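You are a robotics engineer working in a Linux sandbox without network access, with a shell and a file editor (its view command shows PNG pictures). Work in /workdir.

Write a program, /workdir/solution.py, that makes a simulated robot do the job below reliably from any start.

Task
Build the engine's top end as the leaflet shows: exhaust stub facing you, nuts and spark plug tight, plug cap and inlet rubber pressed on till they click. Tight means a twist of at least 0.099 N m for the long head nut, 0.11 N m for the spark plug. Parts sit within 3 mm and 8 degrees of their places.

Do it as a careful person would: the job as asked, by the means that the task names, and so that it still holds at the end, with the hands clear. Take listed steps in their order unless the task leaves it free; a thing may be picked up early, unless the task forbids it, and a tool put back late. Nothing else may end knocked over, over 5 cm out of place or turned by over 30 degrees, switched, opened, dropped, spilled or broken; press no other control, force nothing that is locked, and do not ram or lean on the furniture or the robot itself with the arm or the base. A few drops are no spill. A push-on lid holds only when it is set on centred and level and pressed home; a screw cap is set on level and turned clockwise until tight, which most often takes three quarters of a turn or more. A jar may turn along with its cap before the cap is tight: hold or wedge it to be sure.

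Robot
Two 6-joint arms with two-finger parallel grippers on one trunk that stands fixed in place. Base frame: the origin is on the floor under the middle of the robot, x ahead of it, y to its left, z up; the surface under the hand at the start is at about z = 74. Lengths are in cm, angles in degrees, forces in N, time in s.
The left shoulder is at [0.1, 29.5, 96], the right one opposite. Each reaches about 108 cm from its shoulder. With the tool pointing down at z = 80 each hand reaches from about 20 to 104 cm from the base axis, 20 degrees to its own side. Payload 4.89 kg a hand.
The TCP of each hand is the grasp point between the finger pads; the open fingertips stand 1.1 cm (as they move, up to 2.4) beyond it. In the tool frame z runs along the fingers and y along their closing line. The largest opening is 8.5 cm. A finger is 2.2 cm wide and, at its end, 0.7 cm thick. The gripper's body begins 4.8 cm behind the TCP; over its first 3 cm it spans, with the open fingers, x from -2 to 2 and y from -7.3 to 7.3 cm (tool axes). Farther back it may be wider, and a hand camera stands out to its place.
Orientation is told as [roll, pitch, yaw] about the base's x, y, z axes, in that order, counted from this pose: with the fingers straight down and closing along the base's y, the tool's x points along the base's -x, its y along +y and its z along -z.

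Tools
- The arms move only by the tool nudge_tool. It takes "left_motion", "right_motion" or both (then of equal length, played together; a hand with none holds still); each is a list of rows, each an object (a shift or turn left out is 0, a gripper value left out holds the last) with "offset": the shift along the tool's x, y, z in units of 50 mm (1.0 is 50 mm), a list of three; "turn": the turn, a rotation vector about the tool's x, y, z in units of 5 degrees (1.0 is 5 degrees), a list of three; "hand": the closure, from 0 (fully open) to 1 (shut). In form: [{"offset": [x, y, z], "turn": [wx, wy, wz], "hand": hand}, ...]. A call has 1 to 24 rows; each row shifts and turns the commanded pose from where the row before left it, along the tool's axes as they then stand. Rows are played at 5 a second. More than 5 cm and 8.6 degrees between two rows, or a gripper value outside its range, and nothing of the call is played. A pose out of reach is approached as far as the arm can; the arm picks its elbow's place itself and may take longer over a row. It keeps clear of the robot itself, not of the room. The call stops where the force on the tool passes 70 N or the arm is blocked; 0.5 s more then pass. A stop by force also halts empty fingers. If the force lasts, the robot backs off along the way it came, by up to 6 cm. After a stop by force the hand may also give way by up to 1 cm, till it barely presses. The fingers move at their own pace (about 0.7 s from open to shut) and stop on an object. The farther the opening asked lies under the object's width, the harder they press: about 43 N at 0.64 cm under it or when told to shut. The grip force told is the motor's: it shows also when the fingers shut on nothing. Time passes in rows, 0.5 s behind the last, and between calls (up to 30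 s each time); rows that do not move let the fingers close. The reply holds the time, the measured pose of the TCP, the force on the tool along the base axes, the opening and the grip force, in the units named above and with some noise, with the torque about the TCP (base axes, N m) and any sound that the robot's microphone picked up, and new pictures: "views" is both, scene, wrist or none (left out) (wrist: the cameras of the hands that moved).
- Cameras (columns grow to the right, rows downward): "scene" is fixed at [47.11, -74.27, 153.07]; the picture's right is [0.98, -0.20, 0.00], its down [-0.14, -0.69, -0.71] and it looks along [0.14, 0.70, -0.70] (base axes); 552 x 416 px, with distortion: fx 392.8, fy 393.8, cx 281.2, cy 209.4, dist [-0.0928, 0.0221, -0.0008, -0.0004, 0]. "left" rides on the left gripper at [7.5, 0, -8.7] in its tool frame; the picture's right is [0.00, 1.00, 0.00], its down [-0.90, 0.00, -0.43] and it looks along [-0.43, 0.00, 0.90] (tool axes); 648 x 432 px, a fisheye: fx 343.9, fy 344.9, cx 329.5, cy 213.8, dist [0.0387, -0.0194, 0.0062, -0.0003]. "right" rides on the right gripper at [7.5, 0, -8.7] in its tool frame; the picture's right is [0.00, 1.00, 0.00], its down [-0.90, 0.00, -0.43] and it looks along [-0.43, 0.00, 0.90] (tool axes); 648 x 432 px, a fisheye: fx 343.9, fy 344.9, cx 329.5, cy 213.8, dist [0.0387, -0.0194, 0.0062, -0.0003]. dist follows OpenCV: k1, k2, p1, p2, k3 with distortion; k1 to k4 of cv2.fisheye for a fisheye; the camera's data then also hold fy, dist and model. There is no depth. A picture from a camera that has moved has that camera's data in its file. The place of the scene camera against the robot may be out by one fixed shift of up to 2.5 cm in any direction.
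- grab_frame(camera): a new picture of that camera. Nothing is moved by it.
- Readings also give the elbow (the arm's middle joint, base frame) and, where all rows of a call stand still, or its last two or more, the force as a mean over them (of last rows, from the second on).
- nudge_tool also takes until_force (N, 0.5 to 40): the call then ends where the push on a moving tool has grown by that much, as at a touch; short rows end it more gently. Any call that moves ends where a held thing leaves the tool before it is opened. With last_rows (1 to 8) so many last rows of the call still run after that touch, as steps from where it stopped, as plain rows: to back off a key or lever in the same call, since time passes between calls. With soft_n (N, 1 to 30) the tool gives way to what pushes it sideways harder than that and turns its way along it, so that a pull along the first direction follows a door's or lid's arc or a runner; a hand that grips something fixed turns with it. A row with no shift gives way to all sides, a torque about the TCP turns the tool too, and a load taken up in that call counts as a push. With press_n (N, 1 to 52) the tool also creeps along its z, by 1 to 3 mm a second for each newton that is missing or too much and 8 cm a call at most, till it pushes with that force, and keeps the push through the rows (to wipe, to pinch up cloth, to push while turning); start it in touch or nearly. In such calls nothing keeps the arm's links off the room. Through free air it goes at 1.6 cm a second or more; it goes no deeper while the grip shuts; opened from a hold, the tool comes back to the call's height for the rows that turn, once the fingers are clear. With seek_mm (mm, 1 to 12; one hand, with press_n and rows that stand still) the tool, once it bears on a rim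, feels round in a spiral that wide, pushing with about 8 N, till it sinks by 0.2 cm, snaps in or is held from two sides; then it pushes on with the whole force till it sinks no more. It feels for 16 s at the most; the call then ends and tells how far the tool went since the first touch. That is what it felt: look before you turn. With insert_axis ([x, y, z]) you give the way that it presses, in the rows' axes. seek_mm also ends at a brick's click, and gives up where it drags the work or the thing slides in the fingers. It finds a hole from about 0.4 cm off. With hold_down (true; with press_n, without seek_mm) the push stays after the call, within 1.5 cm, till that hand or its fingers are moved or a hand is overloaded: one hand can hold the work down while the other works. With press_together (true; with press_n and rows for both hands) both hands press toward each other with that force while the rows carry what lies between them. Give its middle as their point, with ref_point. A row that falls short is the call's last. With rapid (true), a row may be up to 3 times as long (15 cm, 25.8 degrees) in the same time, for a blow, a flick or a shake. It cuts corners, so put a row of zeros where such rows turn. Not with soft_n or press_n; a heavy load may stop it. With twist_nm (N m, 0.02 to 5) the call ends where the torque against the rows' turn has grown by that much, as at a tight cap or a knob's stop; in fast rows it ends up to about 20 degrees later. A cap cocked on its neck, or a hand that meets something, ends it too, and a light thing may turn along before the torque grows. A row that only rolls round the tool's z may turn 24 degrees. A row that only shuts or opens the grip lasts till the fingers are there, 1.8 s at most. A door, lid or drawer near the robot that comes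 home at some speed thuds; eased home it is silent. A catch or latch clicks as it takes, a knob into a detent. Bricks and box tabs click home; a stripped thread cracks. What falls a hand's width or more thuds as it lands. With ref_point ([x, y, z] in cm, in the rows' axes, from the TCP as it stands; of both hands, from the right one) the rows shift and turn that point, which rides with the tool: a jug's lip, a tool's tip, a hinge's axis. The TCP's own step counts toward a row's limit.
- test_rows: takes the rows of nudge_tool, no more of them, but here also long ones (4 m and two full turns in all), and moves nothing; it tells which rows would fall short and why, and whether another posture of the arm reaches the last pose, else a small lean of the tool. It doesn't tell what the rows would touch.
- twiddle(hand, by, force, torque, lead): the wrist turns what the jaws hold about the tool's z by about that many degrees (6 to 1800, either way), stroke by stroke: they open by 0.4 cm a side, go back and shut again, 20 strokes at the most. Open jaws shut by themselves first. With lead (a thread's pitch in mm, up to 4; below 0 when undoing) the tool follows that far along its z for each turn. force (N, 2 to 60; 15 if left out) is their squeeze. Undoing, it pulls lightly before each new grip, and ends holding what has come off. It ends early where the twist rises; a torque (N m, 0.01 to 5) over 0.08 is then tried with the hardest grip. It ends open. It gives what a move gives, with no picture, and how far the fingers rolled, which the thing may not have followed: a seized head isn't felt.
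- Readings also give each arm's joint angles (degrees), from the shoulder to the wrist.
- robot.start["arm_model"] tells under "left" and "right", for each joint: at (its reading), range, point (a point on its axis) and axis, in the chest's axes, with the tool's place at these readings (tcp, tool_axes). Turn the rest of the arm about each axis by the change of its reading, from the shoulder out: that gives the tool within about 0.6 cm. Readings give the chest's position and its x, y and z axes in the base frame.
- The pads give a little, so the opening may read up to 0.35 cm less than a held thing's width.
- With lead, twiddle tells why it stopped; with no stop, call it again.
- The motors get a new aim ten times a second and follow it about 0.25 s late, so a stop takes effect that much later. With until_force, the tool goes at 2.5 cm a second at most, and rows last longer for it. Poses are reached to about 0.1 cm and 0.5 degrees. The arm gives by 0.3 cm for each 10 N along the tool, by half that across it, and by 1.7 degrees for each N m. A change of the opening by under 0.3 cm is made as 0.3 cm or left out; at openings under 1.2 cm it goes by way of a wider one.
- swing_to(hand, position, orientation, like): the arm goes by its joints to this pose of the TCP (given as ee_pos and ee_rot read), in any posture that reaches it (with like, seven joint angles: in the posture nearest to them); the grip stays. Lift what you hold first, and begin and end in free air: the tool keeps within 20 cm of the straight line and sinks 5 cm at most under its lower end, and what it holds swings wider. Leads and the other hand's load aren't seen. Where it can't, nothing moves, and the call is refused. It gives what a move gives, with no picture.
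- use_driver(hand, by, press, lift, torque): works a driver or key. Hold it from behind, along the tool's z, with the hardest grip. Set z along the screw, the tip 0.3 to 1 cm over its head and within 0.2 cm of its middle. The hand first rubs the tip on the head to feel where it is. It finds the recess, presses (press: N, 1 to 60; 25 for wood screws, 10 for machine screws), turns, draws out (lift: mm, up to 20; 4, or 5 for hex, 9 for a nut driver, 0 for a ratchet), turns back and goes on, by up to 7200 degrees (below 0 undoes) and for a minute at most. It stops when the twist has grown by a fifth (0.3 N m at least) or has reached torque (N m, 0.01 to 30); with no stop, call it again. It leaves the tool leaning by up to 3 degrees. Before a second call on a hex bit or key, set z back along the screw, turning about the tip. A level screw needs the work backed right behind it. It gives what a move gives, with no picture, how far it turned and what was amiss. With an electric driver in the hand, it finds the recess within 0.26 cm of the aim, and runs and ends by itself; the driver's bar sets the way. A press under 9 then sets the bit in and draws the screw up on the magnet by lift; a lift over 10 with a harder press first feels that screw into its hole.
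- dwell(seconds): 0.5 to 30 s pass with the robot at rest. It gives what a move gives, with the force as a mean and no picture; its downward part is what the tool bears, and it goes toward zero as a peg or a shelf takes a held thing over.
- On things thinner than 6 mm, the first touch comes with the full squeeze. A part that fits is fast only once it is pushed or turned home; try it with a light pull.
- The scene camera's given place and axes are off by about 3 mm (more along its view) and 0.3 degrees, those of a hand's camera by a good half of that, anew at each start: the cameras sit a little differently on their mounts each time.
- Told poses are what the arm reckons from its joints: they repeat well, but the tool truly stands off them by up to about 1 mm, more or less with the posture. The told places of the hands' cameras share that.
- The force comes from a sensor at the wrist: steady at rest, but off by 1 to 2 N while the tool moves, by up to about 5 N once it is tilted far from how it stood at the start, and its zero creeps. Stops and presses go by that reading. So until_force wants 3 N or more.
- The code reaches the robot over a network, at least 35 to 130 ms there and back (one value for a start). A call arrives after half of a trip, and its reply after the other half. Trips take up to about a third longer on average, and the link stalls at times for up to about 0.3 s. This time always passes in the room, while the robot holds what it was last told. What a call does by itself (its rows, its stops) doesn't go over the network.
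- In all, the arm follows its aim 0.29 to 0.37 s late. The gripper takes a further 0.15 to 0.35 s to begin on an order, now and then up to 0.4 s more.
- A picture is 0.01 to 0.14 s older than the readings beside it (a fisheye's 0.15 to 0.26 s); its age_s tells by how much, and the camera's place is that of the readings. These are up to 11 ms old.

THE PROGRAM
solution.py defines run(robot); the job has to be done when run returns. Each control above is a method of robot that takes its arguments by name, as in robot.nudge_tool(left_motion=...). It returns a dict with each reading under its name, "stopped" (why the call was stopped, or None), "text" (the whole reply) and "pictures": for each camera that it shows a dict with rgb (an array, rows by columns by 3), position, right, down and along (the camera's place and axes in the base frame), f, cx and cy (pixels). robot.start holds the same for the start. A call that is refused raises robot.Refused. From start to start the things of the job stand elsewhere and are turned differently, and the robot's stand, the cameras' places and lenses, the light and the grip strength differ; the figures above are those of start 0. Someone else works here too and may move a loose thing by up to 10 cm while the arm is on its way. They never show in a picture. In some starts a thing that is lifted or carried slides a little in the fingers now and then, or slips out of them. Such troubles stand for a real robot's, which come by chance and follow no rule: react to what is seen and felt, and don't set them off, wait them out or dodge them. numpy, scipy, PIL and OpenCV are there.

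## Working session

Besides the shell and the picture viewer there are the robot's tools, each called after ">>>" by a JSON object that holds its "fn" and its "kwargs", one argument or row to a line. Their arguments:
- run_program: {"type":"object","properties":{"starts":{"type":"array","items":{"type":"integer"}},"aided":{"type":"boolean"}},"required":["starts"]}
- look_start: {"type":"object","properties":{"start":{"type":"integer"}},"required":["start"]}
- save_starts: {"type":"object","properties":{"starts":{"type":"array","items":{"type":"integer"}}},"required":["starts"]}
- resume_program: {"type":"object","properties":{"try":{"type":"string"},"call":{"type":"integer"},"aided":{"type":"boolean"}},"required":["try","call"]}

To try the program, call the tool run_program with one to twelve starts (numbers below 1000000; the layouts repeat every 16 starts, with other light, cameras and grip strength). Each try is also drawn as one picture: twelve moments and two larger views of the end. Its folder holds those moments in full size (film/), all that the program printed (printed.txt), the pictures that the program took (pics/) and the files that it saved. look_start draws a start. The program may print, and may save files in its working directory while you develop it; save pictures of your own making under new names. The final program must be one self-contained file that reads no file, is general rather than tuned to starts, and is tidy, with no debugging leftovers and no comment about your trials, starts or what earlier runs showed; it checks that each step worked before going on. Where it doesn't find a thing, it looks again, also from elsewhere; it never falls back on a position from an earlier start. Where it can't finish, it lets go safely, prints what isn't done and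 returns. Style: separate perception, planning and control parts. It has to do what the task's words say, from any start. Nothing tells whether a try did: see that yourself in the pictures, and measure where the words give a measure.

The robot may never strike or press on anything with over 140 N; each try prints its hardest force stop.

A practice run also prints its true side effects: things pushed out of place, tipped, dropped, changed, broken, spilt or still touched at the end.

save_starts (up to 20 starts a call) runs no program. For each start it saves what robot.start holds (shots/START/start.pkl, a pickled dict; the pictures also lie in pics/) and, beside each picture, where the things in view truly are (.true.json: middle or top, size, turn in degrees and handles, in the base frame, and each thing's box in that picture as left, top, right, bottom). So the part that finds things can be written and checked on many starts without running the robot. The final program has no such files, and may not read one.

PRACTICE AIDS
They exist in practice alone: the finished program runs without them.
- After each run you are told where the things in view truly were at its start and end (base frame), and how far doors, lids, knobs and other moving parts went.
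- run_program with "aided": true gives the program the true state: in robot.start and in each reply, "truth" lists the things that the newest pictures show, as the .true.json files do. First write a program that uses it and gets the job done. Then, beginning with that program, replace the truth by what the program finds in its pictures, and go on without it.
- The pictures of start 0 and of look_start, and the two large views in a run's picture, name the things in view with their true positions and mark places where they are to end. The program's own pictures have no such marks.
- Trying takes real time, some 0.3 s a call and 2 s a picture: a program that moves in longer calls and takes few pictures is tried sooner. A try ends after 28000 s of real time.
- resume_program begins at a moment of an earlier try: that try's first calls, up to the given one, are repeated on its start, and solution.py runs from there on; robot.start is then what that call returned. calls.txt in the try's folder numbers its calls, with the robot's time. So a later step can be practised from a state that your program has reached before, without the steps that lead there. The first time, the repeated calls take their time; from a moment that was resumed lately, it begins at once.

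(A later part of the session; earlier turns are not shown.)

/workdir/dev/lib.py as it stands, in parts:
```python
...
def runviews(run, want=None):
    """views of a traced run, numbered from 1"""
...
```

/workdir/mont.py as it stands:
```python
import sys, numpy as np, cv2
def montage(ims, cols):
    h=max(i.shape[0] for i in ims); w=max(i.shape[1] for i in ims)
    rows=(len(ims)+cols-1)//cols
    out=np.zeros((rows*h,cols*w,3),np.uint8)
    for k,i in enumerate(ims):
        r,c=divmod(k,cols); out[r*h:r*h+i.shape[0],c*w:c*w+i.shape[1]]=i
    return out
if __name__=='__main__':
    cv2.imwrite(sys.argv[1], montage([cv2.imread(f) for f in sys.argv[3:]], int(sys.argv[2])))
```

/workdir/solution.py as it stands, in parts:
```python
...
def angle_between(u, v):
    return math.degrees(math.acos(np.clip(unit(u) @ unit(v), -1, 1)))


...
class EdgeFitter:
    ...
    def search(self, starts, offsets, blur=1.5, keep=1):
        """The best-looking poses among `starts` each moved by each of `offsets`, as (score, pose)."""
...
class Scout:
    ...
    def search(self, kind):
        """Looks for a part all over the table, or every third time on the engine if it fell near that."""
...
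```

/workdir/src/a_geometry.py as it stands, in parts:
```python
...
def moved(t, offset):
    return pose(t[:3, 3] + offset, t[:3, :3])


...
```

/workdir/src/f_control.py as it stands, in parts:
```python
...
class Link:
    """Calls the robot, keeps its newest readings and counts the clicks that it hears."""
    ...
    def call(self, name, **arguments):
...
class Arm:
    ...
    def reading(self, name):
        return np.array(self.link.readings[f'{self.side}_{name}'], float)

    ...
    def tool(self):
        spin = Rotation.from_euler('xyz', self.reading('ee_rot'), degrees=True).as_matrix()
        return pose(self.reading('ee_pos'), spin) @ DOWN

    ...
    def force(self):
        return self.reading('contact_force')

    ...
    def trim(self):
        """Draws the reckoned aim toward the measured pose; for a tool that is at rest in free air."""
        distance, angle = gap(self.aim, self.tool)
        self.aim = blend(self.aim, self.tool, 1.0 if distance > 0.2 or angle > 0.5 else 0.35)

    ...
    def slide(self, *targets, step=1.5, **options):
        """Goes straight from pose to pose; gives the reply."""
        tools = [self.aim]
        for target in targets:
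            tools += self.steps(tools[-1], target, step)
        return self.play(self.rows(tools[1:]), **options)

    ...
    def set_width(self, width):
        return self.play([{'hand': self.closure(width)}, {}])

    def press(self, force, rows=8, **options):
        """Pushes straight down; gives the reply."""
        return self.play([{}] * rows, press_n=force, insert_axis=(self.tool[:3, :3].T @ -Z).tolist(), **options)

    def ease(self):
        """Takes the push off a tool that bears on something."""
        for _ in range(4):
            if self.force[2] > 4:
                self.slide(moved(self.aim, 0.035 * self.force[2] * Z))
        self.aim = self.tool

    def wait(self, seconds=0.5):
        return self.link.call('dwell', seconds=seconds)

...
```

```bash
cd /workdir; cp solution.py bak/solution_final_040.py; cmp solution.py runs/040_start205/solution.py && echo same; cat build.py; grep -h -B3 -A14 "==== plug cap" runs/039_start96/log.txt | cut -c1-230 | head -5; python3 - <<'E'
import glob,re
for f in sorted(glob.glob('/workdir/runs/03[6-9]*/log.txt')):
    L=open(f).read().split('==== plug cap')
    if len(L)<2: continue
    lines=L[1].split('\n')
    out=[]
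    for l in lines:
        if 'press_n' in l or 'heard' in l or 'lowered' in l or 'aimed' in l:
            m=re.search(r"press_n': (\d+)",l)
            if 'lowered' in l or 'aimed' in l: out.append(l[12:].strip())
            else: out.append(('P'+m.group(1) if m else 'x')+(':'+l.split('heard')[1][:28] if 'heard' in l else ''))
    print(f.split('/')[-2],' | '.join(out)[:230])
E
```

```text
same
import sys, glob
parts=sorted(glob.glob('/workdir/src/*.py'))+sys.argv[1:]
open('/workdir/solution.py','w').write(''.join(open(p).read() for p in parts))
 891 1857.6 tightened True
 892 1859.1    . r 2  [ 69.49   2.98 100.45] w 3.36 g 0.1 F [0.6 0.2 0.5] Tz 0.05 
 893 1860.8 done screw None
 893 1860.8 ==== plug cap (0.0, 0.0)
 893 1860.8 plan right cost 0.30 lean 30 open 3.4 direct True
038_start33 aimed lean 60 err [-0.03  0.   -0.01] | lowered [-0.01 -0.01 25.18] | P8 | P15:: snap
038_start34 aimed lean 60 err [-0.02 -0.01 -0.09] | lowered [ 0.03  0.03 25.18] | P8 | P15 | P15:: snap
038_start36 aimed lean 60 err [0.   0.02 0.04] | lowered [ 0.04 -0.01 25.19] | P8 | P15 | P15 | P30:: snap
038_start37 aimed lean 69 err [ 0.02 -0.06  0.01] | lowered [ 0.03 -0.05 25.17] | P8 | P15 | P15 | P30:: snap
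038_start40 aimed lean 59 err [ 0.04 -0.02  0.04] | lowered [ 0.02 -0.01 25.21] | P8 | P15:: snap
038_start41 aimed lean 61 err [-0.02  0.07  0.06] | lowered [ 0.03  0.02 25.16] | P8 | P15:: snap
038_start44 aimed lean 79 err [ 0.01 -0.02 -0.02] | lowered [-0.01 -0.05 25.23] | P8 | P15:: snap
038_start48 aimed lean 59 err [-0.07  0.   -0.01] | lowered [ 0.05 -0.   25.21] | P8 | P15 | P15 | P30:: snap
038_start50 aimed lean 60 err [-0.01  0.04 -0.02] | lowered [ 0.11 -0.01 25.16] | P8 | P15 | P15 | P30:: snap
038_start51 aimed lean 60 err [-0.01 -0.01 -0.11] | lowered [ 0.01  0.01 25.28] | P8 | P15 | P15 | P30:: snap
038_start54 aimed lean 59 err [-0.03 -0.01 -0.03] | lowered [-0.01  0.02 25.22] | P8 | P15:: snap
039_start101 aimed lean 69 err [-0.   -0.02  0.01] | lowered [ 0.02 -0.01 25.16] | P8 | P15 | P15 | P30:: snap
039_start103 aimed lean 61 err [ 0.01  0.01 -0.  ] | lowered [-0.04  0.01 25.03] | P8 | P15 | P15:: snap
039_start105 aimed lean 60 err [ 0.02  0.01 -0.03] | lowered [ 0.07 -0.01 25.22] | P8 | P15 | P15 | P30:: snap
039_start106 aimed lean 61 err [-0.03  0.   -0.02] | lowered [ 0.07  0.01 25.21] | P8 | P15 | P15 | P30:: snap
039_start107 aimed lean 81 err [ 0.01 -0.04  0.03] | lowered [-0.01  0.01 25.15] | P8 | P15 | P15 | P30:: snap
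039_start108 aimed lean 70 err [ 0.04 -0.05  0.05] | lowered [ 0.06 -0.01 25.16] | P8 | P15:: snap
039_start109 x:: thud | stopped in row 7 (l | aimed lean 60 err [-0.05  0.04  0.05] | lowered [-0.01 -0.01 25.35] | P8 | P15 | P15 | P30:: snap
039_start110 aimed lean 70 err [-0.04 -0.02  0.  ] | lowered [-0.05  0.03 25.23] | P8 | P15 | P15 | P30:: snap
039_start111 aimed lean 59 err [ 0.   -0.01  0.09] | lowered [ 0.07  0.06 25.17] | P8 | P15:: snap
039_start96 aimed lean 59 err [ 0.04 -0.04 -0.05] | lowered [ 0.02 -0.01 25.22] | P8 | P15:: snap
039_start97 aimed lean 59 err [ 0.02 -0.02  0.01] | lowered [ 0.05 -0.02 25.22] | P8 | P15 | P15 | P30:: snap
039_start98 aimed lean 60 err [ 0.03 -0.03  0.05] | lowered [ 0.03  0.01 25.16] | P8 | P15 | P15 | P30:: snap
```

```bash
cd /workdir; python3 - <<'E'
import pickle, json, numpy as np
st=pickle.load(open('shots/205/start.pkl','rb'))
S=json.loads(json.dumps({k: st[k] for k in ('arm_model','chest position','chest axes')}, default=lambda a: np.asarray(a).tolist()))
open('dev/_s205.py','w').write('\nSTART = %r\n'%S)
E
cat > dev/x50.py <<'E'

def show(tag, arm):
    r = arm.link.readings
    keep = [l for l in r['text'].split('\n') if not any(l.startswith(k) for k in ('left_', 'right_', 'left joints', 'right joints', 'chest', 'time', 'stops'))]
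    print(tag, arm.tool[:3, 3].round(2), 'z', arm.tool[:3, 2].round(2), 'F', arm.force, 'w', arm.width, ' | '.join(keep)[:300])
def truth(link, arm):
    r = link.call('grab_frame', camera=arm.side)
    t = r.get('truth'); t = t['things'] if isinstance(t, dict) else t
    for x in t or []:
        if 'cap' in x['name'] or 'plug' in x['name']: print('   ', {k: v for k, v in x.items() if k != 'box'})
def run(robot):
    robot.start.update(START)
    link = Link(robot); arm = Arm(link, 'right')
    show('start', arm); truth(link, arm)
    arm.slide(moved(arm.aim, -1.1 * Z), step=0.15, until_force=4); show('enter', arm)
    arm.slide(moved(arm.aim, -2.6 * Z), step=0.4, until_force=6); show('down', arm); truth(link, arm)
    for f in (8, 15, 30):
        arm.press(f); show('press %d' % f, arm); truth(link, arm)
E
python3 build.py dev/_s205.py dev/x50.py
```

```text
(no output)
```

>>> {"fn": "resume_program", "kwargs": {
  "try": "040_start205",
  "call": 1190,
  "aided": true
}}

```text
start 205: the program ran to its end; ended at 2592 s after 10 calls; force stops 0; side effects: plug cap is still touched; picture: runs/042_start205/film.png
truly, at the start (base frame, cm): green base gasket middle [94.9, 20.2, 75.8], turned -68.0 degrees; copper head gasket middle [89.8, 33.2, 75.8], turned -68.0 degrees; cylinder barrel middle [68.8, 11.2, 77.4], turned 84.0 degrees; cylinder head middle [72.1, 30.3, 75.3], turned 112.0 degrees; dowel sleeve middle [64.6, -42.0, 75.7], turned -167.0 degrees; dowel sleeve middle [81.7, -15.1, 74.8], turned 34.0 degrees; head washer middle [75.1, -24.2, 75.8], turned -92.0 degrees; head washer middle [74.9, -29.6, 75.8], turned -92.0 degrees; head washer middle [74.7, -35.1, 75.8], turned -92.0 degrees; head washer middle [74.5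, -40.6, 75.8], turned -92.0 degrees; long head nut middle [74.0, -5.3, 74.6], turned 22.0 degrees; long head nut middle [94.8, -7.6, 74.6], turned -126.0 degrees; long head nut middle [78.3, -44.6, 75.5], turned -89.0 degrees; long head nut middle [90.3, -34.9, 75.5], turned -42.0 degrees; spark plug middle [84.8, -34.3, 75.9], turned -2.0 degrees; red plug cap middle [75.6, -14.7, 75.0], turned 136.0 degrees
truly, at the end (base frame, cm): green base gasket middle [84.5, 2.9, 87.9], turned 0.0 degrees; copper head gasket middle [84.4, 2.9, 94.9], turned -90.0 degrees; cylinder barrel middle [83.3, 3.0, 91.4], turned -90.0 degrees; cylinder head middle [84.4, 3.0, 96.3], turned -90.0 degrees; dowel sleeve middle [87.4, 0.1, 88.1], turned 142.0 degrees; dowel sleeve middle [81.6, 5.9, 88.1], turned -79.0 degrees; head washer middle [87.4, 0.1, 96.3], turned 90.0 degrees; head washer middle [87.4, 5.8, 96.3], turned 74.0 degrees; head washer middle [81.6, 0.1, 96.3], turned 90.0 degrees; head washer middle [81.6, 5.9, 96.3], turned 88.0 degrees; long head nut middle [87.4, 5.9, 97.8], turned -103.0 degrees; long head nut middle [81.6, 5.9, 97.8], turned -90.0 degrees; long head nut middle [87.4, 0.1, 97.8], turned -102.0 degrees; long head nut middle [81.6, 0.1, 97.8], turned -101.0 degrees; spark plug middle [84.4, 3.0, 99.3], turned -92.0 degrees; red plug cap middle [84.4, 3.0, 101.4], turned -131.0 degrees
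start [ 84.03   1.41 105.5 ] z [ 0.25  0.95 -0.2 ] F [3.4 1.3 2.5] w 2.04 
    {'name': 'spark plug', 'centre': [84.4, 3.0, 99.3], 'size': [2.1, 2.4, 5.9], 'yaw': -92.0, 'tilt': 0, 'foot_top_z': [96.4, 102.3]}
    {'name': 'red plug cap', 'centre': [84.5, 3.1, 104.8], 'size': [2.1, 2.1, 4.8], 'yaw': -131.0, 'tilt': 1, 'foot_top_z': [102.4, 107.3]}
enter [ 84.04   1.41 104.43] z [ 0.25  0.95 -0.2 ] F [3.1 1.4 3.6] w 2.04 
down [ 83.99   1.39 102.16] z [ 0.25  0.95 -0.19] F [3.1 0.9 4.2] w 2.04 stopped in row 7 (right hand): the force on the tool changed by as much as was asked; the commanded pose now lies on the row's line, as far along as the tool got
    {'name': 'spark plug', 'centre': [84.4, 3.0, 99.3], 'size': [2.1, 2.4, 5.9], 'yaw': -92.0, 'tilt': 0, 'foot_top_z': [96.4, 102.3]}
    {'name': 'red plug cap', 'centre': [84.4, 3.0, 101.5], 'size': [2.1, 2.1, 4.8], 'yaw': -131.0, 'tilt': 0, 'foot_top_z': [99.1, 103.9]}
press 8 [ 84.03   1.4  102.15] z [ 0.25  0.95 -0.19] F [2.2 0.1 6.1] w 2.04 
    {'name': 'spark plug', 'centre': [84.4, 3.0, 99.3], 'size': [2.1, 2.4, 5.9], 'yaw': -92.0, 'tilt': 0, 'foot_top_z': [96.4, 102.3]}
    {'name': 'red plug cap', 'centre': [84.5, 3.1, 101.5], 'size': [2.1, 2.1, 4.8], 'yaw': -131.0, 'tilt': 0, 'foot_top_z': [99.1, 103.9]}
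press 15 [ 83.99   1.39 102.11] z [ 0.25  0.95 -0.19] F [ 3.3  0.5 15. ] w 2.04 
    {'name': 'spark plug', 'centre': [84.4, 3.0, 99.3], 'size': [2.1, 2.4, 5.9], 'yaw': -92.0, 'tilt': 0, 'foot_top_z': [96.4, 102.3]}
    {'name': 'red plug cap', 'centre': [84.4, 3.0, 101.5], 'size': [2.1, 2.1, 4.8], 'yaw': -131.0, 'tilt': 0, 'foot_top_z': [99.1, 103.9]}
press 30 [ 83.98   1.33 102.01] z [ 0.25  0.95 -0.18] F [ 5.3  1.5 29.6] w 2.04 heard: snap
    {'name': 'spark plug', 'centre': [84.4, 3.0, 99.3], 'size': [2.1, 2.4, 5.9], 'yaw': -92.0, 'tilt': 0, 'foot_top_z': [96.4, 102.3]}
    {'name': 'red plug cap', 'centre': [84.4, 3.0, 101.4], 'size': [2.1, 2.1, 4.8], 'yaw': -131.0, 'tilt': 0, 'foot_top_z': [99.0, 103.8]}
```

```bash
cd /workdir; python3 - <<'E'
s=open('dev/x50.py').read()
s=s[:s.index('def run')]
s+='''def run(robot):
    robot.start.update(START)
    link = Link(robot); arm = Arm(link, 'left')
    show('start', arm); print(arm.tool.round(2), arm.joints); truth(link, arm)
    arm.slide(moved(arm.aim, -3.0 * Z), step=0.2, until_force=4); show('touch', arm); truth(link, arm)
    for f in (15, 30, 52):
        arm.press(f); show('press %d' % f, arm); print(arm.reading('wrist_torque')); truth(link, arm)
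'''
open('dev/x51.py','w').write(s)
E
python3 build.py dev/_s205.py dev/x51.py; grep -n "def fingertips_on" -A12 src/e_plan3_grasp.py
```

```text
55:def fingertips_on(frame, lean, width):
56-    """The tool closing along the frame's y, with the lowest part of its rounded fingertips at the origin."""
57-    return frame @ DOWN @ turn(Y, lean) @ shift(x=0.8 * np.sign(lean), z=-fingertip(width))
58-
59-
60-def both_ways(leans):
61-    return sorted({sign * lean for lean in leans for sign in (-1, 1)})
62-
63-
64-def standing_grips(kind, part, floor):
65-    """Grips from the part's top side. A thin part on a floor is taken with the corners of leaning fingers."""
66-    handle = HANDLES[kind]
67-    step = 90 if handle.aside else 180 if kind is HEAD else 15
```

>>> {"fn": "resume_program", "kwargs": {
  "try": "040_start205",
  "call": 1203,
  "aided": true
}}

```text
start 205: the program ran to its end; ended at 2620 s after 9 calls; force stops 0; side effects: plug cap is still touched; picture: runs/043_start205/film.png
truly, at the start (base frame, cm): green base gasket middle [94.9, 20.2, 75.8], turned -68.0 degrees; copper head gasket middle [89.8, 33.2, 75.8], turned -68.0 degrees; cylinder barrel middle [68.8, 11.2, 77.4], turned 84.0 degrees; cylinder head middle [72.1, 30.3, 75.3], turned 112.0 degrees; dowel sleeve middle [64.6, -42.0, 75.7], turned -167.0 degrees; dowel sleeve middle [81.7, -15.1, 74.8], turned 34.0 degrees; head washer middle [75.1, -24.2, 75.8], turned -92.0 degrees; head washer middle [74.9, -29.6, 75.8], turned -92.0 degrees; head washer middle [74.7, -35.1, 75.8], turned -92.0 degrees; head washer middle [74.5, -40.6, 75.8], turned -92.0 degrees; long head nut middle [74.0, -5.3, 74.6], turned 22.0 degrees; long head nut middle [94.8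, -7.6, 74.6], turned -126.0 degrees; long head nut middle [78.3, -44.6, 75.5], turned -89.0 degrees; long head nut middle [90.3, -34.9, 75.5], turned -42.0 degrees; spark plug middle [84.8, -34.3, 75.9], turned -2.0 degrees; red plug cap middle [75.6, -14.7, 75.0], turned 136.0 degrees
truly, at the end (base frame, cm): green base gasket middle [84.5, 2.9, 87.9], turned 0.0 degrees; cylinder barrel middle [83.3, 3.0, 91.4], turned -90.0 degrees; cylinder head middle [84.4, 3.0, 96.3], turned -90.0 degrees; head washer middle [87.4, 0.1, 96.3], turned 90.0 degrees; head washer middle [87.4, 5.8, 96.3], turned 74.0 degrees; head washer middle [81.6, 0.1, 96.3], turned 90.0 degrees; head washer middle [81.6, 5.9, 96.3], turned 88.0 degrees; long head nut middle [87.4, 5.9, 97.8], turned -103.0 degrees; long head nut middle [81.6, 5.9, 97.8], turned -90.0 degrees; long head nut middle [87.4, 0.1, 97.8], turned -102.0 degrees; long head nut middle [81.6, 0.1, 97.8], turned -101.0 degrees; spark plug middle [84.4, 3.0, 99.3], turned -92.0 degrees; red plug cap middle [84.4, 3.0, 101.5], turned -131.0 degrees; inlet rubber middle [84.5, -6.8, 87.5], turned 151.0 degrees; gasket rest middle [92.3, 26.7, 74.8], turned -68.0 degrees; leaflet middle [117.9, -2.3, 87.3], turned -89.0 degrees
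start [ 84.54   2.99 107.86] z [ 0.27 -0.07 -0.96] F [ 0.3  1.1 -0.4] w 0.0 
[[-9.3000e-01  2.6000e-01  2.7000e-01  8.4540e+01]
 [ 2.5000e-01  9.7000e-01 -7.0000e-02  2.9900e+00]
 [-2.8000e-01  0.0000e+00 -9.6000e-01  1.0786e+02]
 [ 0.0000e+00  0.0000e+00  0.0000e+00  1.0000e+00]] [ 17.9  47.6  37.  100.8  91.    2.8]
    {'name': 'spark plug', 'centre': [84.4, 3.0, 99.3], 'size': [2.1, 2.4, 5.9], 'yaw': -92.0, 'tilt': 0, 'foot_top_z': [96.4, 102.3]}
    {'name': 'red plug cap', 'centre': [84.4, 3.0, 101.5], 'size': [2.1, 2.1, 4.8], 'yaw': -131.0, 'tilt': 0, 'foot_top_z': [99.1, 103.9]}
touch [ 84.54   3.01 106.52] z [ 0.27 -0.07 -0.96] F [0.4 1.3 0.6] w 0.0 stopped in row 10 (left hand): the force on the tool changed by as much as was asked; the commanded pose now lies on the row's line, as far along as the tool got
    {'name': 'spark plug', 'centre': [84.4, 3.0, 99.3], 'size': [2.1, 2.4, 5.9], 'yaw': -92.0, 'tilt': 0, 'foot_top_z': [96.4, 102.3]}
    {'name': 'red plug cap', 'centre': [84.4, 3.0, 101.5], 'size': [2.1, 2.1, 4.8], 'yaw': -131.0, 'tilt': 0, 'foot_top_z': [99.1, 103.9]}
press 15 [ 84.53   3.02 106.5 ] z [ 0.27 -0.07 -0.96] F [ 0.9  1.5 14.9] w 0.0 
[-0.19  0.1  -0.04]
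    {'name': 'spark plug', 'centre': [84.4, 3.0, 99.3], 'size': [2.1, 2.4, 5.9], 'yaw': -92.0, 'tilt': 0, 'foot_top_z': [96.4, 102.3]}
    {'name': 'red plug cap', 'centre': [84.4, 3.0, 101.5], 'size': [2.1, 2.1, 4.8], 'yaw': -131.0, 'tilt': 0, 'foot_top_z': [99.1, 103.9]}
press 30 [ 84.49   3.03 106.49] z [ 0.28 -0.08 -0.96] F [ 2.5  0.9 31.2] w 0.0 
[-0.18  0.1  -0.04]
    {'name': 'spark plug', 'centre': [84.4, 3.0, 99.3], 'size': [2.1, 2.4, 5.9], 'yaw': -92.0, 'tilt': 0, 'foot_top_z': [96.4, 102.3]}
    {'name': 'red plug cap', 'centre': [84.4, 3.0, 101.5], 'size': [2.1, 2.1, 4.8], 'yaw': -131.0, 'tilt': 0, 'foot_top_z': [99.1, 103.9]}
press 52 [ 84.45   3.02 106.47] z [ 0.29 -0.08 -0.95] F [ 3.4  1.1 52.2] w 0.0 
[-0.19  0.17 -0.05]
    {'name': 'spark plug', 'centre': [84.4, 3.0, 99.3], 'size': [2.1, 2.4, 5.9], 'yaw': -92.0, 'tilt': 0, 'foot_top_z': [96.4, 102.3]}
    {'name': 'red plug cap', 'centre': [84.4, 3.0, 101.5], 'size': [2.1, 2.1, 4.8], 'yaw': -131.0, 'tilt': 0, 'foot_top_z': [99.1, 103.9]}
```

```bash
cd /workdir; cp bak/solution_final_040.py solution.py; cat > dev/t_push.py <<'E'
exec(open('/workdir/dev/lib.py').read())
import re
for f in sorted(glob.glob('/workdir/runs/03[0-9]*/log.txt')):
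    T=open(f).read(); run=f.split('/')[-2]
    for what in ('plug cap','inlet rubber'):
        L=T.split('==== '+what)
        if len(L)<2: continue
        sec=L[1].split('====')[0]
        for part in sec.split('-- press_on_top')[1:]:
            m=re.search(r'engine v(\d+)',part)
            if not m: continue
            n=int(m.group(1)); v=runviews(run,{n})[n]
            out=[]
            for l in part.split('\n'):
                mm=re.search(r"press_n': (\d+)",l)
                if mm: out.append('P'+mm.group(1)+('*' if 'snap' in l else ''))
            print(run,what,v.side,'lean %.0f'%angle_between(v.tool[:3,2],-Z),'xz %.2f'%v.tool[2,0],out)
E
timeout 500 python3 dev/t_push.py
```

```text
034_start32 plug cap left lean 0 xz -0.00 ['P15', 'P30*']
034_start32 inlet rubber right lean 0 xz 0.00 ['P15', 'P30*']
034_start33 inlet rubber right lean 0 xz -0.00 ['P15', 'P30*']
034_start34 plug cap left lean 0 xz -0.00 ['P15', 'P30*']
034_start34 inlet rubber right lean 0 xz 0.00 ['P15', 'P30*']
034_start35 inlet rubber right lean 0 xz 0.00 ['P15', 'P30*']
034_start36 plug cap left lean 0 xz 0.00 ['P15', 'P30*']
034_start36 inlet rubber right lean 0 xz -0.01 ['P15', 'P30*']
034_start38 plug cap left lean 0 xz 0.00 ['P15', 'P30*']
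034_start38 inlet rubber right lean 0 xz -0.00 ['P15', 'P30*']
034_start40 inlet rubber right lean 0 xz -0.00 ['P15', 'P30*']
034_start41 inlet rubber right lean 0 xz 0.00 ['P15', 'P30*']
034_start44 inlet rubber right lean 0 xz -0.00 ['P15', 'P30*']
034_start45 inlet rubber right lean 0 xz -0.00 ['P15', 'P30*']
038_start33 inlet rubber right lean 0 xz 0.00 ['P15', 'P30*']
038_start34 plug cap left lean 0 xz -0.00 ['P15*']
038_start34 inlet rubber right lean 0 xz -0.01 ['P15', 'P30*']
038_start36 plug cap left lean 0 xz 0.00 ['P15', 'P30*']
038_start36 inlet rubber right lean 0 xz 0.00 ['P15', 'P30*']
038_start37 plug cap left lean 16 xz -0.27 ['P15', 'P30*']
038_start40 inlet rubber right lean 0 xz 0.01 ['P15', 'P30*']
038_start41 inlet rubber right lean 0 xz 0.00 ['P15', 'P30*']
038_start44 inlet rubber right lean 0 xz 0.00 ['P15', 'P30*']
038_start45 inlet rubber right lean 0 xz -0.00 ['P15', 'P30*']
038_start48 plug cap left lean 0 xz 0.00 ['P15', 'P30*']
038_start48 inlet rubber right lean 0 xz -0.01 ['P15', 'P30*']
038_start50 plug cap left lean 0 xz -0.00 ['P15', 'P30*']
038_start50 inlet rubber right lean 0 xz 0.01 ['P15*']
038_start51 plug cap left lean 0 xz 0.00 ['P15', 'P30*']
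039_start101 plug cap left lean 16 xz -0.28 ['P15', 'P30*']
039_start101 inlet rubber right lean 0 xz -0.01 ['P15', 'P30*']
039_start103 plug cap left lean 0 xz -0.00 ['P15*']
039_start105 plug cap left lean 0 xz -0.00 ['P15', 'P30*']
039_start106 plug cap left lean 0 xz 0.00 ['P15', 'P30*']
039_start106 inlet rubber right lean 0 xz 0.01 ['P15', 'P30*']
039_start107 plug cap left lean 0 xz -0.01 ['P15', 'P30*']
039_start107 inlet rubber right lean 0 xz 0.00 ['P15', 'P30*']
039_start109 plug cap left lean 16 xz -0.27 ['P15', 'P30*']
039_start109 inlet rubber right lean 0 xz 0.00 ['P15', 'P30*']
039_start110 plug cap right lean 0 xz 0.00 ['P15', 'P30*']
039_start111 inlet rubber right lean 0 xz 0.00 ['P15', 'P30*']
039_start96 inlet rubber right lean 0 xz 0.01 ['P15', 'P30*']
039_start97 plug cap left lean 8 xz -0.14 ['P15', 'P30*']
039_start97 inlet rubber right lean 0 xz 0.00 ['P15*']
039_start98 plug cap left lean 0 xz 0.00 ['P15', 'P30*']
039_start98 inlet rubber right lean 0 xz -0.00 ['P15', 'P30*']
```

```bash
cd /workdir; python3 - <<'E'
s=open('dev/x50.py').read()
s=s[:s.index('def run')]
s+='''def run(robot):
    robot.start.update(START)
    link = Link(robot); arm = Arm(link, 'left')
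    home = arm.aim
    for tag, target in (('same', home), ('x+', moved(home, np.array([0.3, 0, 0]))), ('x-', moved(home, np.array([-0.3, 0, 0]))),
                        ('y+', moved(home, np.array([0, 0.3, 0]))), ('y-', moved(home, np.array([0, -0.3, 0])))):
        arm.slide(target); arm.trim()
        arm.slide(moved(arm.aim, -3.0 * Z), step=0.2, until_force=4)
        for f in (15, 30, 52):
            arm.press(f)
            if link.clicks or f == 52: show(tag + ' press %d' % f, arm); print(arm.reading('wrist_torque'))
            if link.clicks: break
        arm.slide(moved(arm.aim, 3.0 * Z)); arm.trim()
        if link.clicks: break
    truth(link, arm)
'''
open('dev/x51.py','w').write(s)
E
python3 build.py dev/_s205.py dev/x51.py
```

```text
(no output)
```

>>> {"fn": "resume_program", "kwargs": {
  "try": "040_start205",
  "call": 1203,
  "aided": true
}}

```text
start 205: the program ran to its end; ended at 2667 s after 31 calls; force stops 0; side effects: plug cap is still touched; picture: runs/044_start205/film.png
truly, at the start (base frame, cm): green base gasket middle [94.9, 20.2, 75.8], turned -68.0 degrees; copper head gasket middle [89.8, 33.2, 75.8], turned -68.0 degrees; cylinder barrel middle [68.8, 11.2, 77.4], turned 84.0 degrees; cylinder head middle [72.1, 30.3, 75.3], turned 112.0 degrees; dowel sleeve middle [64.6, -42.0, 75.7], turned -167.0 degrees; dowel sleeve middle [81.7, -15.1, 74.8], turned 34.0 degrees; head washer middle [75.1, -24.2, 75.8], turned -92.0 degrees; head washer middle [74.9, -29.6, 75.8], turned -92.0 degrees; head washer middle [74.7, -35.1, 75.8], turned -92.0 degrees; head washer middle [74.5, -40.6, 75.8], turned -92.0 degrees; long head nut middle [74.0, -5.3, 74.6], turned 22.0 degrees; long head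 nut middle [94.8, -7.6, 74.6], turned -126.0 degrees; long head nut middle [78.3, -44.6, 75.5], turned -89.0 degrees; long head nut middle [90.3, -34.9, 75.5], turned -42.0 degrees; spark plug middle [84.8, -34.3, 75.9], turned -2.0 degrees; red plug cap middle [75.6, -14.7, 75.0], turned 136.0 degrees
truly, at the end (base frame, cm): green base gasket middle [84.5, 2.9, 87.9], turned 0.0 degrees; cylinder barrel middle [83.3, 3.0, 91.4], turned -90.0 degrees; cylinder head middle [84.4, 3.0, 96.3], turned -90.0 degrees; head washer middle [87.4, 0.1, 96.3], turned 90.0 degrees; head washer middle [87.4, 5.8, 96.3], turned 74.0 degrees; head washer middle [81.6, 0.1, 96.3], turned 90.0 degrees; head washer middle [81.6, 5.9, 96.3], turned 88.0 degrees; long head nut middle [87.4, 5.9, 97.8], turned -103.0 degrees; long head nut middle [81.6, 5.9, 97.8], turned -90.0 degrees; long head nut middle [87.4, 0.1, 97.8], turned -102.0 degrees; long head nut middle [81.6, 0.1, 97.8], turned -101.0 degrees; spark plug middle [84.4, 3.0, 99.3], turned -92.0 degrees; red plug cap middle [84.4, 3.0, 101.5], turned -131.0 degrees; inlet rubber middle [84.5, -6.8, 87.5], turned 151.0 degrees; gasket rest middle [92.3, 26.7, 74.8], turned -68.0 degrees; leaflet middle [117.9, -2.3, 87.3], turned -89.0 degrees
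same press 52 [ 84.42   3.03 106.48] z [ 0.3  -0.08 -0.95] F [ 3.8  1.  51.2] w 0.0 
[-0.15  0.18 -0.09]
x+ press 52 [ 84.79   3.   106.48] z [ 0.3  -0.08 -0.95] F [ 2.9  0.7 50.8] w 0.0 
[-0.11  0.03 -0.03]
x- press 52 [ 84.18   2.96 106.44] z [ 0.3  -0.07 -0.95] F [ 2.7  1.4 51. ] w 0.0 
[-0.06  0.07  0.  ]
y+ press 52 [ 84.48   3.34 106.45] z [ 0.29 -0.09 -0.95] F [ 1.2  0.5 51.8] w 0.0 
[-0.33  0.17 -0.05]
y- press 52 [ 84.53   2.7  106.46] z [ 0.3  -0.07 -0.95] F [ 2.5  1.5 51.4] w 0.0 
[-0.09  0.01 -0.05]
    {'name': 'spark plug', 'centre': [84.4, 3.0, 99.3], 'size': [2.1, 2.4, 5.9], 'yaw': -92.0, 'tilt': 0, 'foot_top_z': [96.4, 102.3]}
    {'name': 'red plug cap', 'centre': [84.4, 3.0, 101.5], 'size': [2.1, 2.1, 4.8], 'yaw': -131.0, 'tilt': 0, 'foot_top_z': [99.1, 103.9]}
```

```bash
cd /workdir; python3 - <<'E'
s=open('dev/x50.py').read()
s=s[:s.index('def run')]
s+='''def run(robot):
    robot.start.update(START)
    link = Link(robot); arm = Arm(link, 'left')
    arm.set_width(3.4)
    goal = arm.aim.copy(); goal[:3, 3] = (84.45, 3.0, 102.9)
    arm.slide(moved(goal, 4 * Z)); arm.trim(); arm.slide(goal, step=0.4, until_force=5); show('at', arm)
    arm.set_width(0); arm.wait(); show('shut', arm); truth(link, arm)
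    for k in range(8):
        arm.slide(moved(arm.aim, 0.05 * Z)); arm.wait(); show('pull', arm)
        if arm.force[2] < -4: break
    truth(link, arm)
    arm.slide(goal); 
    for f in (15, 30, 52):
        arm.press(f); show('press %d' % f, arm)
        if link.clicks: break
    truth(link, arm)
'''
open('dev/x51.py','w').write(s)
E
python3 build.py dev/_s205.py dev/x51.py
```

```text
(no output)
```

>>> {"fn": "resume_program", "kwargs": {
  "try": "040_start205",
  "call": 1203,
  "aided": true
}}

```text
start 205: the program ran to its end; ended at 2631 s after 16 calls; force stops 0; side effects: spark plug is still touched; plug cap is still touched; picture: runs/045_start205/film.png
truly, at the start (base frame, cm): green base gasket middle [94.9, 20.2, 75.8], turned -68.0 degrees; copper head gasket middle [89.8, 33.2, 75.8], turned -68.0 degrees; cylinder barrel middle [68.8, 11.2, 77.4], turned 84.0 degrees; cylinder head middle [72.1, 30.3, 75.3], turned 112.0 degrees; dowel sleeve middle [64.6, -42.0, 75.7], turned -167.0 degrees; dowel sleeve middle [81.7, -15.1, 74.8], turned 34.0 degrees; head washer middle [75.1, -24.2, 75.8], turned -92.0 degrees; head washer middle [74.9, -29.6, 75.8], turned -92.0 degrees; head washer middle [74.7, -35.1, 75.8], turned -92.0 degrees; head washer middle [74.5, -40.6, 75.8], turned -92.0 degrees; long head nut middle [74.0, -5.3, 74.6], turned 22.0 degrees; long head nut middle [94.8, -7.6, 74.6], turned -126.0 degrees; long head nut middle [78.3, -44.6, 75.5], turned -89.0 degrees; long head nut middle [90.3, -34.9, 75.5], turned -42.0 degrees; spark plug middle [84.8, -34.3, 75.9], turned -2.0 degrees; red plug cap middle [75.6, -14.7, 75.0], turned 136.0 degrees
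truly, at the end (base frame, cm): green base gasket middle [84.5, 2.9, 87.9], turned 0.0 degrees; cylinder barrel middle [83.3, 3.0, 91.4], turned -90.0 degrees; cylinder head middle [84.4, 3.0, 96.3], turned -90.0 degrees; head washer middle [87.4, 0.1, 96.3], turned 90.0 degrees; head washer middle [87.4, 5.8, 96.3], turned 74.0 degrees; head washer middle [81.6, 0.1, 96.3], turned 90.0 degrees; head washer middle [81.6, 5.9, 96.3], turned 88.0 degrees; long head nut middle [87.4, 5.9, 97.8], turned -103.0 degrees; long head nut middle [81.6, 5.9, 97.8], turned -90.0 degrees; long head nut middle [87.4, 0.1, 97.8], turned -102.0 degrees; long head nut middle [81.6, 0.1, 97.8], turned -101.0 degrees; spark plug middle [84.4, 3.0, 99.3], turned -92.0 degrees; red plug cap middle [84.4, 3.0, 101.5], turned -131.0 degrees; inlet rubber middle [84.5, -6.8, 87.5], turned 151.0 degrees; gasket rest middle [92.3, 26.7, 74.8], turned -68.0 degrees; leaflet middle [117.9, -2.3, 87.3], turned -89.0 degrees
at [ 84.46   3.03 102.86] z [ 0.27 -0.07 -0.96] F [-0.2  1.2 -0.4] w 3.4 
shut [ 84.46   3.04 102.87] z [ 0.27 -0.07 -0.96] F [-0.1  2.3  0.1] w 2.04 
    {'name': 'spark plug', 'centre': [84.4, 3.0, 99.3], 'size': [2.1, 2.4, 5.9], 'yaw': -92.0, 'tilt': 0, 'foot_top_z': [96.4, 102.3]}
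    {'name': 'red plug cap', 'centre': [84.4, 3.0, 101.5], 'size': [2.1, 2.1, 4.8], 'yaw': -131.0, 'tilt': 0, 'foot_top_z': [99.1, 103.9]}
pull [ 84.47   3.04 102.87] z [ 0.27 -0.07 -0.96] F [-1.7  1.9 -3.9] w 2.04 
pull [ 84.47   3.04 102.87] z [ 0.27 -0.07 -0.96] F [-2.   2.  -4.3] w 2.04 
    {'name': 'spark plug', 'centre': [84.4, 3.0, 99.3], 'size': [2.1, 2.4, 5.9], 'yaw': -92.0, 'tilt': 0, 'foot_top_z': [96.4, 102.3]}
    {'name': 'red plug cap', 'centre': [84.4, 3.0, 101.5], 'size': [2.1, 2.1, 4.8], 'yaw': -131.0, 'tilt': 0, 'foot_top_z': [99.1, 103.9]}
press 15 [ 84.45   3.05 102.87] z [ 0.27 -0.07 -0.96] F [-0.8  1.9 15.4] w 2.04 
press 30 [ 84.44   3.05 102.86] z [ 0.28 -0.07 -0.96] F [-0.1  2.  29.8] w 2.04 
press 52 [ 84.47   3.04 101.57] z [ 0.3  -0.08 -0.95] F [-3.2  3.7 49. ] w 1.99 
    {'name': 'spark plug', 'centre': [84.4, 3.0, 99.3], 'size': [2.1, 2.4, 5.9], 'yaw': -92.0, 'tilt': 0, 'foot_top_z': [96.4, 102.3]}
    {'name': 'red plug cap', 'centre': [84.4, 3.0, 101.5], 'size': [2.1, 2.1, 4.8], 'yaw': -131.0, 'tilt': 0, 'foot_top_z': [99.1, 103.9]}
```

```bash
cd /workdir; python3 - <<'E'
s=open('dev/x50.py').read()
s=s[:s.index('def run')]
s+='''def run(robot):
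    robot.start.update(START)
    link = Link(robot); arm = Arm(link, 'right')
    arm.slide(moved(arm.aim, -1.1 * Z), step=0.15, until_force=4)
    arm.slide(moved(arm.aim, -2.6 * Z), step=0.4, until_force=6); show('down', arm)
    arm.press(8); show('press 8', arm)
    arm.ease(); show('eased', arm)
    for k in range(6):
        arm.slide(moved(arm.aim, 0.06 * Z)); arm.wait(); show('pull', arm)
        if arm.force[2] < -4: break
    arm.slide(moved(arm.aim, -2.6 * Z), step=0.4, until_force=6); show('down', arm)
    arm.press(8); show('press 8', arm)
    arm.press(15); show('press 15', arm)
    arm.set_width(3.3); show('open', arm)
    arm.wait(); show('wait', arm); truth(link, arm)
    arm.set_width(0); arm.wait(); show('shut', arm)
    for k in range(6):
        arm.slide(moved(arm.aim, 0.06 * Z)); arm.wait(); show('pull', arm)
        if arm.force[2] < -4: break
    truth(link, arm)
'''
open('dev/x52.py','w').write(s)
E
python3 build.py dev/_s205.py dev/x52.py; sed -n 1,135p src/e_plan3_grasp.py; grep -n "def seated_grips" -A14 src/e_plan3_grasp.py
```

```text
# ======================================================================================
# Planning: how to take a part, set it in its place and turn it
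# ======================================================================================

@dataclass(frozen=True)
class Handle:
    """Where the fingers close on a part that stands upright."""
    width: float          # what the jaws close on
    height: float         # the spot between the pads ...
    depth: float          # ... and how far below it the fingers may reach
    leans: tuple          # how the fingers may lean about their closing line
    aside: float = 0.0    # a part with a bore is taken by its wall, this far from its middle
    bare: float = 0.0     # taken from the side, this much of its foot stays clear of the fingers
    squeeze: float = 0.0  # the opening asked for


HANDLES = {RUBBER: Handle(3.56, 2.1, 0.9, (0, 15, 30), bare=0.6, squeeze=3.1),
           DOWEL: Handle(1.12, 1.1, 0.85, (24, 32, 0), bare=-0.3),
           GREEN: Handle(2.23, 0.1, 0.3, (0, 25, 45), aside=3.27),
           BARREL: Handle(2.77, 6.2, 0.9, (0, 10, 25, 45), aside=3.42),
           COPPER: Handle(1.94, 0.1, 0.27, (0, 25, 45), aside=3.03),
           HEAD: Handle(2.81, 2.05, 0.62, (0, 10, 20)),
           WASHER: Handle(1.6, 0.1, 0.52, (0, 14, 26)),
           NUT: Handle(1.4, 2.1, 1.1, (0, 15, 30), bare=0.75),
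           PLUG: Handle(1.12, 4.0, 1.1, (0, 15, 30), bare=2.9),
           CAP: Handle(2.0, 3.3, 1.3, (0, 15, 30), bare=1.5)}


@dataclass
class Grip:
    part: np.ndarray        # the part's pose, or one that looks the same
    tool: np.ndarray
    width: float
    cost: float
    span: float = 0.0       # given if the part may turn as the jaws close: what they have to open round
    shallow: bool = False   # the fingertips have to touch the floor beside the part
    opening: float = 0.0
    back: np.ndarray = None  # the direction from which the hand comes

    @property
    def hold(self):
        return inverse(self.tool) @ self.part


def pinch(frame, lean, depth, width):
    """The tool closing along the frame's y on its origin, the lowest corner of the fingers `depth` below that."""
    sine, cosine = math.sin(math.radians(abs(lean))), math.cos(math.radians(lean))
    beside = min(1.1, 0.5 * depth / max(sine, 1e-6))
    beyond = (depth - beside * sine) / cosine
    return frame @ DOWN @ turn(Y, lean) @ shift(x=math.copysign(1.1 - beside, lean), z=beyond - fingertip(width))


def fingertips_on(frame, lean, width):
    """The tool closing along the frame's y, with the lowest part of its rounded fingertips at the origin."""
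    return frame @ DOWN @ turn(Y, lean) @ shift(x=0.8 * np.sign(lean), z=-fingertip(width))


def both_ways(leans):
    return sorted({sign * lean for lean in leans for sign in (-1, 1)})


def standing_grips(kind, part, floor):
    """Grips from the part's top side. A thin part on a floor is taken with the corners of leaning fingers."""
    handle = HANDLES[kind]
    step = 90 if handle.aside else 180 if kind is HEAD else 15
    for yaw, side in itertools.product(range(0, 360, step), both_ways([handle.aside])):
        frame = part @ turn(Z, yaw) @ shift(0, side, handle.height)
        room = frame[2, 3] - floor
        shallow, depth = room < 0.25, handle.depth if kind.radius else min(handle.depth, room - 0.02)
        leans = (13, 18, 26) if shallow else handle.leans
        for lean in both_ways(leans):
            tool = (fingertips_on(moved(frame, (0.2 - room) * Z), lean, handle.width) if shallow
                    else pinch(frame, lean, depth, handle.width))
            cost = (0.1 + 0.2 * shallow) * leans.index(abs(lean)) + 0.05 * (lean < 0) + 2 * abs(frame[2, 1]) + shallow
            yield Grip(part, tool, handle.width, cost + abs(lean) / 30 * bool(handle.aside), shallow=shallow)


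def lying_grips(kind, part):
    """Grips from the side that lean toward the part's top."""
    handle, axis = HANDLES[kind], part[:3, 2]
    depth = min(kind.radius - 0.12, 1.3)
    for roll, sense, lean in itertools.product((0, -12, 12), (-1, 1), (30, 40, 20, 10, 50)):
        frame = pose(part[:3, 3], np.c_[sense * axis, unit(np.cross(Z, sense * axis)), unit(Z - axis[2] * axis)])
        lower_finger = (handle.width / 2 + 1.0) * math.sin(math.radians(abs(roll)))
        tool = pinch(frame @ turn(X, roll), sense * lean, depth - lower_finger, handle.width)
        corners = apply(inverse(part) @ tool, [(x, 0, fingertip(handle.width)) for x in (-1.1, 1.1)])
        cost = abs(roll) / 20 + abs(lean - 33) / 60 + 0.35 * (sense > 0)
        if depth - lower_finger > 0.35:
            yield Grip(part, moved(tool, (handle.bare - corners[:, 2].min()) * axis), handle.width, cost)


def moving_grips(thing):
    """Grips from all sides on a small part, which only serve to move it."""
    kind, axis = thing.kind, thing.pose[:3, 2]
    width, depth = HANDLES[kind].width, min(kind.radius - 0.12, 1.3)
    ends = both_ways((0, 0.3 * kind.height)) if abs(axis[2]) < 0.7 else [0]
    for yaw, lean, roll, end in itertools.product(np.arange(0, 360, 22.5), both_ways(range(0, 61, 12)), (0, -10, 10), ends):
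        frame = upright(thing.middle + end * axis, heading(axis) + yaw) @ turn(X, roll)
        along = min(abs(frame[:3, 1] @ axis), 1.0)
        across = math.sqrt(1 - along ** 2)
        span = round(2 * (kind.height * along + 2 * kind.radius * across) + 0.2) / 2
        bite = depth - (span / 2 + 1.1) * math.sin(math.radians(abs(roll)))
        if bite > 0.1 and (along < 0.5 or not end):
            cost = 1 + abs(lean) / 60 + 1.5 * along * across + abs(roll) / 20 + 0.4 * (end != 0)
            yield Grip(thing.pose, pinch(frame, lean, bite, width), width, cost, span)


def shunning(grips, failures):
    """The grips, dearer where they are like a tool pose that has failed."""
    def alike(tool, other):
        return gap(tool, other)[0] < 2 and abs(tool[:3, 1] @ other[:3, 1]) > 0.92 and tool[:3, 2] @ other[:3, 2] > 0.95
    grips = [replace(grip, cost=grip.cost + 0.6 * sum(alike(grip.tool, other) for other in failures)) for grip in grips]
    return sorted(grips, key=lambda grip: grip.cost)


def grips_of(thing, floor):
    """The ways to take a thing for fitting, the best first. A plain tube may go on with either end."""
    kind, parts = thing.kind, [thing.pose]
    if kind in (RUBBER, DOWEL, NUT):
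        parts.append(thing.pose @ shift(z=kind.height) @ turn(X, 180))
    grips = []
    for part in parts:
        if part[2, 2] > (0.7 if kind.radius else -0.3):
            grips += standing_grips(kind, part, floor)
        elif kind.radius and part[2, 2] > -0.7:
            grips += lying_grips(kind, part)
    return sorted(grips, key=lambda grip: grip.cost)


def way_out(tool, back, length=5.0):
    """Tool poses that rise a little and then draw back."""
    return [moved(tool, offset) for offset in (0 * Z, 0.5 * Z, *(0.8 * Z + k * length * back for k in (0, 0.3, 0.6, 1)))]

328:def seated_grips(thing):
329-    """Grips on the end of a seated dowel, whose stud passes beside the hand."""
330-    width, top = HANDLES[DOWEL].width, thing.pose @ shift(z=DOWEL.height - DOWEL_OVERLAP)
331-    return [Grip(thing.pose, fingertips_on(top @ turn(Z, yaw), lean, width), width, (abs(lean) - 22) / 12)
332-            for yaw in range(0, 360, 15) for lean in both_ways((22, 30, 40))]
333-
334-
335-def pushes_for(planner_for, thing, joints):
336-    """Tool poses with the fingertips just above a part's top, the best first."""
337-    width = 2.2 if thing.kind is RUBBER else 0.0
338-    top = thing.pose @ shift(z=thing.kind.height + 1.5)
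339-    options = [Grip(thing.pose, fingertips_on(top @ turn(Z, yaw), lean, width), width, abs(lean) / 15, opening=width, back=Z)
340-               for yaw in range(0, 360, 30) for lean in both_ways((0, 8, 16, 25))]
341-    ways = [[moved(push.tool, -1.8 * Z)] + way_out(push.tool, Z) for push in options]
342-    rooms, postures = rooms_along(planner_for((width,), False), ways)
```

>>> {"fn": "resume_program", "kwargs": {
  "try": "040_start205",
  "call": 1190,
  "aided": true
}}

```text
start 205: the program ran to its end; ended at 2624 s after 37 calls; force stops 0; side effects: plug cap is still touched; picture: runs/046_start205/film.png
truly, at the start (base frame, cm): green base gasket middle [94.9, 20.2, 75.8], turned -68.0 degrees; copper head gasket middle [89.8, 33.2, 75.8], turned -68.0 degrees; cylinder barrel middle [68.8, 11.2, 77.4], turned 84.0 degrees; cylinder head middle [72.1, 30.3, 75.3], turned 112.0 degrees; dowel sleeve middle [64.6, -42.0, 75.7], turned -167.0 degrees; dowel sleeve middle [81.7, -15.1, 74.8], turned 34.0 degrees; head washer middle [75.1, -24.2, 75.8], turned -92.0 degrees; head washer middle [74.9, -29.6, 75.8], turned -92.0 degrees; head washer middle [74.7, -35.1, 75.8], turned -92.0 degrees; head washer middle [74.5, -40.6, 75.8], turned -92.0 degrees; long head nut middle [74.0, -5.3, 74.6], turned 22.0 degrees; long head nut middle [94.8, -7.6, 74.6], turned -126.0 degrees; long head nut middle [78.3, -44.6, 75.5], turned -89.0 degrees; long head nut middle [90.3, -34.9, 75.5], turned -42.0 degrees; spark plug middle [84.8, -34.3, 75.9], turned -2.0 degrees; red plug cap middle [75.6, -14.7, 75.0], turned 136.0 degrees
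truly, at the end (base frame, cm): green base gasket middle [84.5, 2.9, 87.9], turned 0.0 degrees; cylinder barrel middle [83.3, 3.0, 91.4], turned -90.0 degrees; cylinder head middle [84.4, 3.0, 96.3], turned -90.0 degrees; long head nut middle [81.6, 5.9, 97.8], turned -90.0 degrees; long head nut middle [87.4, 0.1, 97.8], turned -102.0 degrees; long head nut middle [81.6, 0.1, 97.8], turned -101.0 degrees; spark plug middle [84.4, 3.0, 99.3], turned -92.0 degrees; red plug cap middle [84.4, 3.0, 101.4], turned -131.0 degrees; inlet rubber middle [84.5, -6.8, 87.5], turned 151.0 degrees; gasket rest middle [92.3, 26.7, 74.8], turned -68.0 degrees; leaflet middle [117.9, -2.3, 87.3], turned -89.0 degrees; engine parts board middle [78.8, -32.8, 75.2], turned -92.0 degrees
down [ 84.     1.39 102.17] z [ 0.25  0.95 -0.2 ] F [3.5 1.3 4.4] w 2.04 stopped in row 7 (right hand): the force on the tool changed by as much as was asked; the commanded pose now lies on the row's line, as far along as the tool got
press 8 [ 84.01   1.4  102.16] z [ 0.25  0.95 -0.19] F [3.4 1.  7.7] w 2.04 
eased [ 84.05   1.4  102.17] z [ 0.25  0.95 -0.19] F [ 1.8 -0.6  3.3] w 2.04 
pull [ 84.04   1.39 102.26] z [ 0.25  0.95 -0.19] F [3.4 1.1 2.8] w 2.04 
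pull [ 84.04   1.39 102.26] z [ 0.25  0.95 -0.19] F [3.4 1.1 2.5] w 2.04 
pull [ 84.03   1.38 102.37] z [ 0.25  0.95 -0.19] F [3.6 1.2 2.5] w 2.04 
pull [ 84.     1.4  102.48] z [ 0.25  0.95 -0.19] F [3.7 1.4 2.2] w 2.04 
pull [ 84.     1.4  102.49] z [ 0.25  0.95 -0.19] F [3.6 1.9 2.3] w 2.04 
pull [ 84.01   1.4  102.57] z [ 0.25  0.95 -0.19] F [3.5 2.  2.6] w 2.04 
down [ 84.     1.38 102.17] z [ 0.25  0.95 -0.19] F [3.5 1.6 4.3] w 2.04 stopped in row 4 (right hand): the force on the tool changed by as much as was asked; the commanded pose now lies on the row's line, as far along as the tool got
press 8 [ 84.     1.37 102.15] z [ 0.25  0.95 -0.19] F [3.8 1.8 9.7] w 2.04 
press 15 [ 84.02   1.36 102.02] z [ 0.25  0.95 -0.18] F [ 4.5 -0.7 14.2] w 2.04 heard: snap
open [ 84.02   1.35 102.02] z [ 0.25  0.95 -0.18] F [3.2 1.6 2.5] w 3.31 
wait [ 84.02   1.35 102.02] z [ 0.25  0.95 -0.18] F [3.2 1.5 2.5] w 3.31 
    {'name': 'spark plug', 'centre': [84.4, 3.0, 99.3], 'size': [2.1, 2.4, 5.9], 'yaw': -92.0, 'tilt': 0, 'foot_top_z': [96.4, 102.3]}
    {'name': 'red plug cap', 'centre': [84.4, 3.0, 101.4], 'size': [2.1, 2.1, 4.8], 'yaw': -131.0, 'tilt': 0, 'foot_top_z': [99.0, 103.8]}
shut [ 84.02   1.35 102.02] z [ 0.25  0.95 -0.18] F [3.2 1.5 2.7] w 2.04 
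pull [ 84.01   1.36 102.02] z [ 0.25  0.95 -0.18] F [ 4.4 -0.9 13.4] w 2.04 
pull [ 84.01   1.36 102.02] z [ 0.25  0.95 -0.18] F [ 4.5 -0.9 11.4] w 2.04 
pull [ 84.01   1.36 102.02] z [ 0.25  0.95 -0.18] F [ 4.6 -1.1 11.3] w 2.04 
pull [ 84.02   1.36 102.02] z [ 0.25  0.95 -0.18] F [ 3.9 -1.1  8.9] w 2.04 
pull [ 84.02   1.36 102.03] z [ 0.25  0.95 -0.19] F [ 3.4 -1.4  7.1] w 2.04 
pull [ 84.02   1.36 102.03] z [ 0.25  0.95 -0.19] F [ 3.8 -1.5  7. ] w 2.04 
    {'name': 'spark plug', 'centre': [84.4, 3.0, 99.3], 'size': [2.1, 2.4, 5.9], 'yaw': -92.0, 'tilt': 0, 'foot_top_z': [96.4, 102.3]}
    {'name': 'red plug cap', 'centre': [84.4, 3.0, 101.4], 'size': [2.1, 2.1, 4.8], 'yaw': -131.0, 'tilt': 0, 'foot_top_z': [99.0, 103.8]}
```

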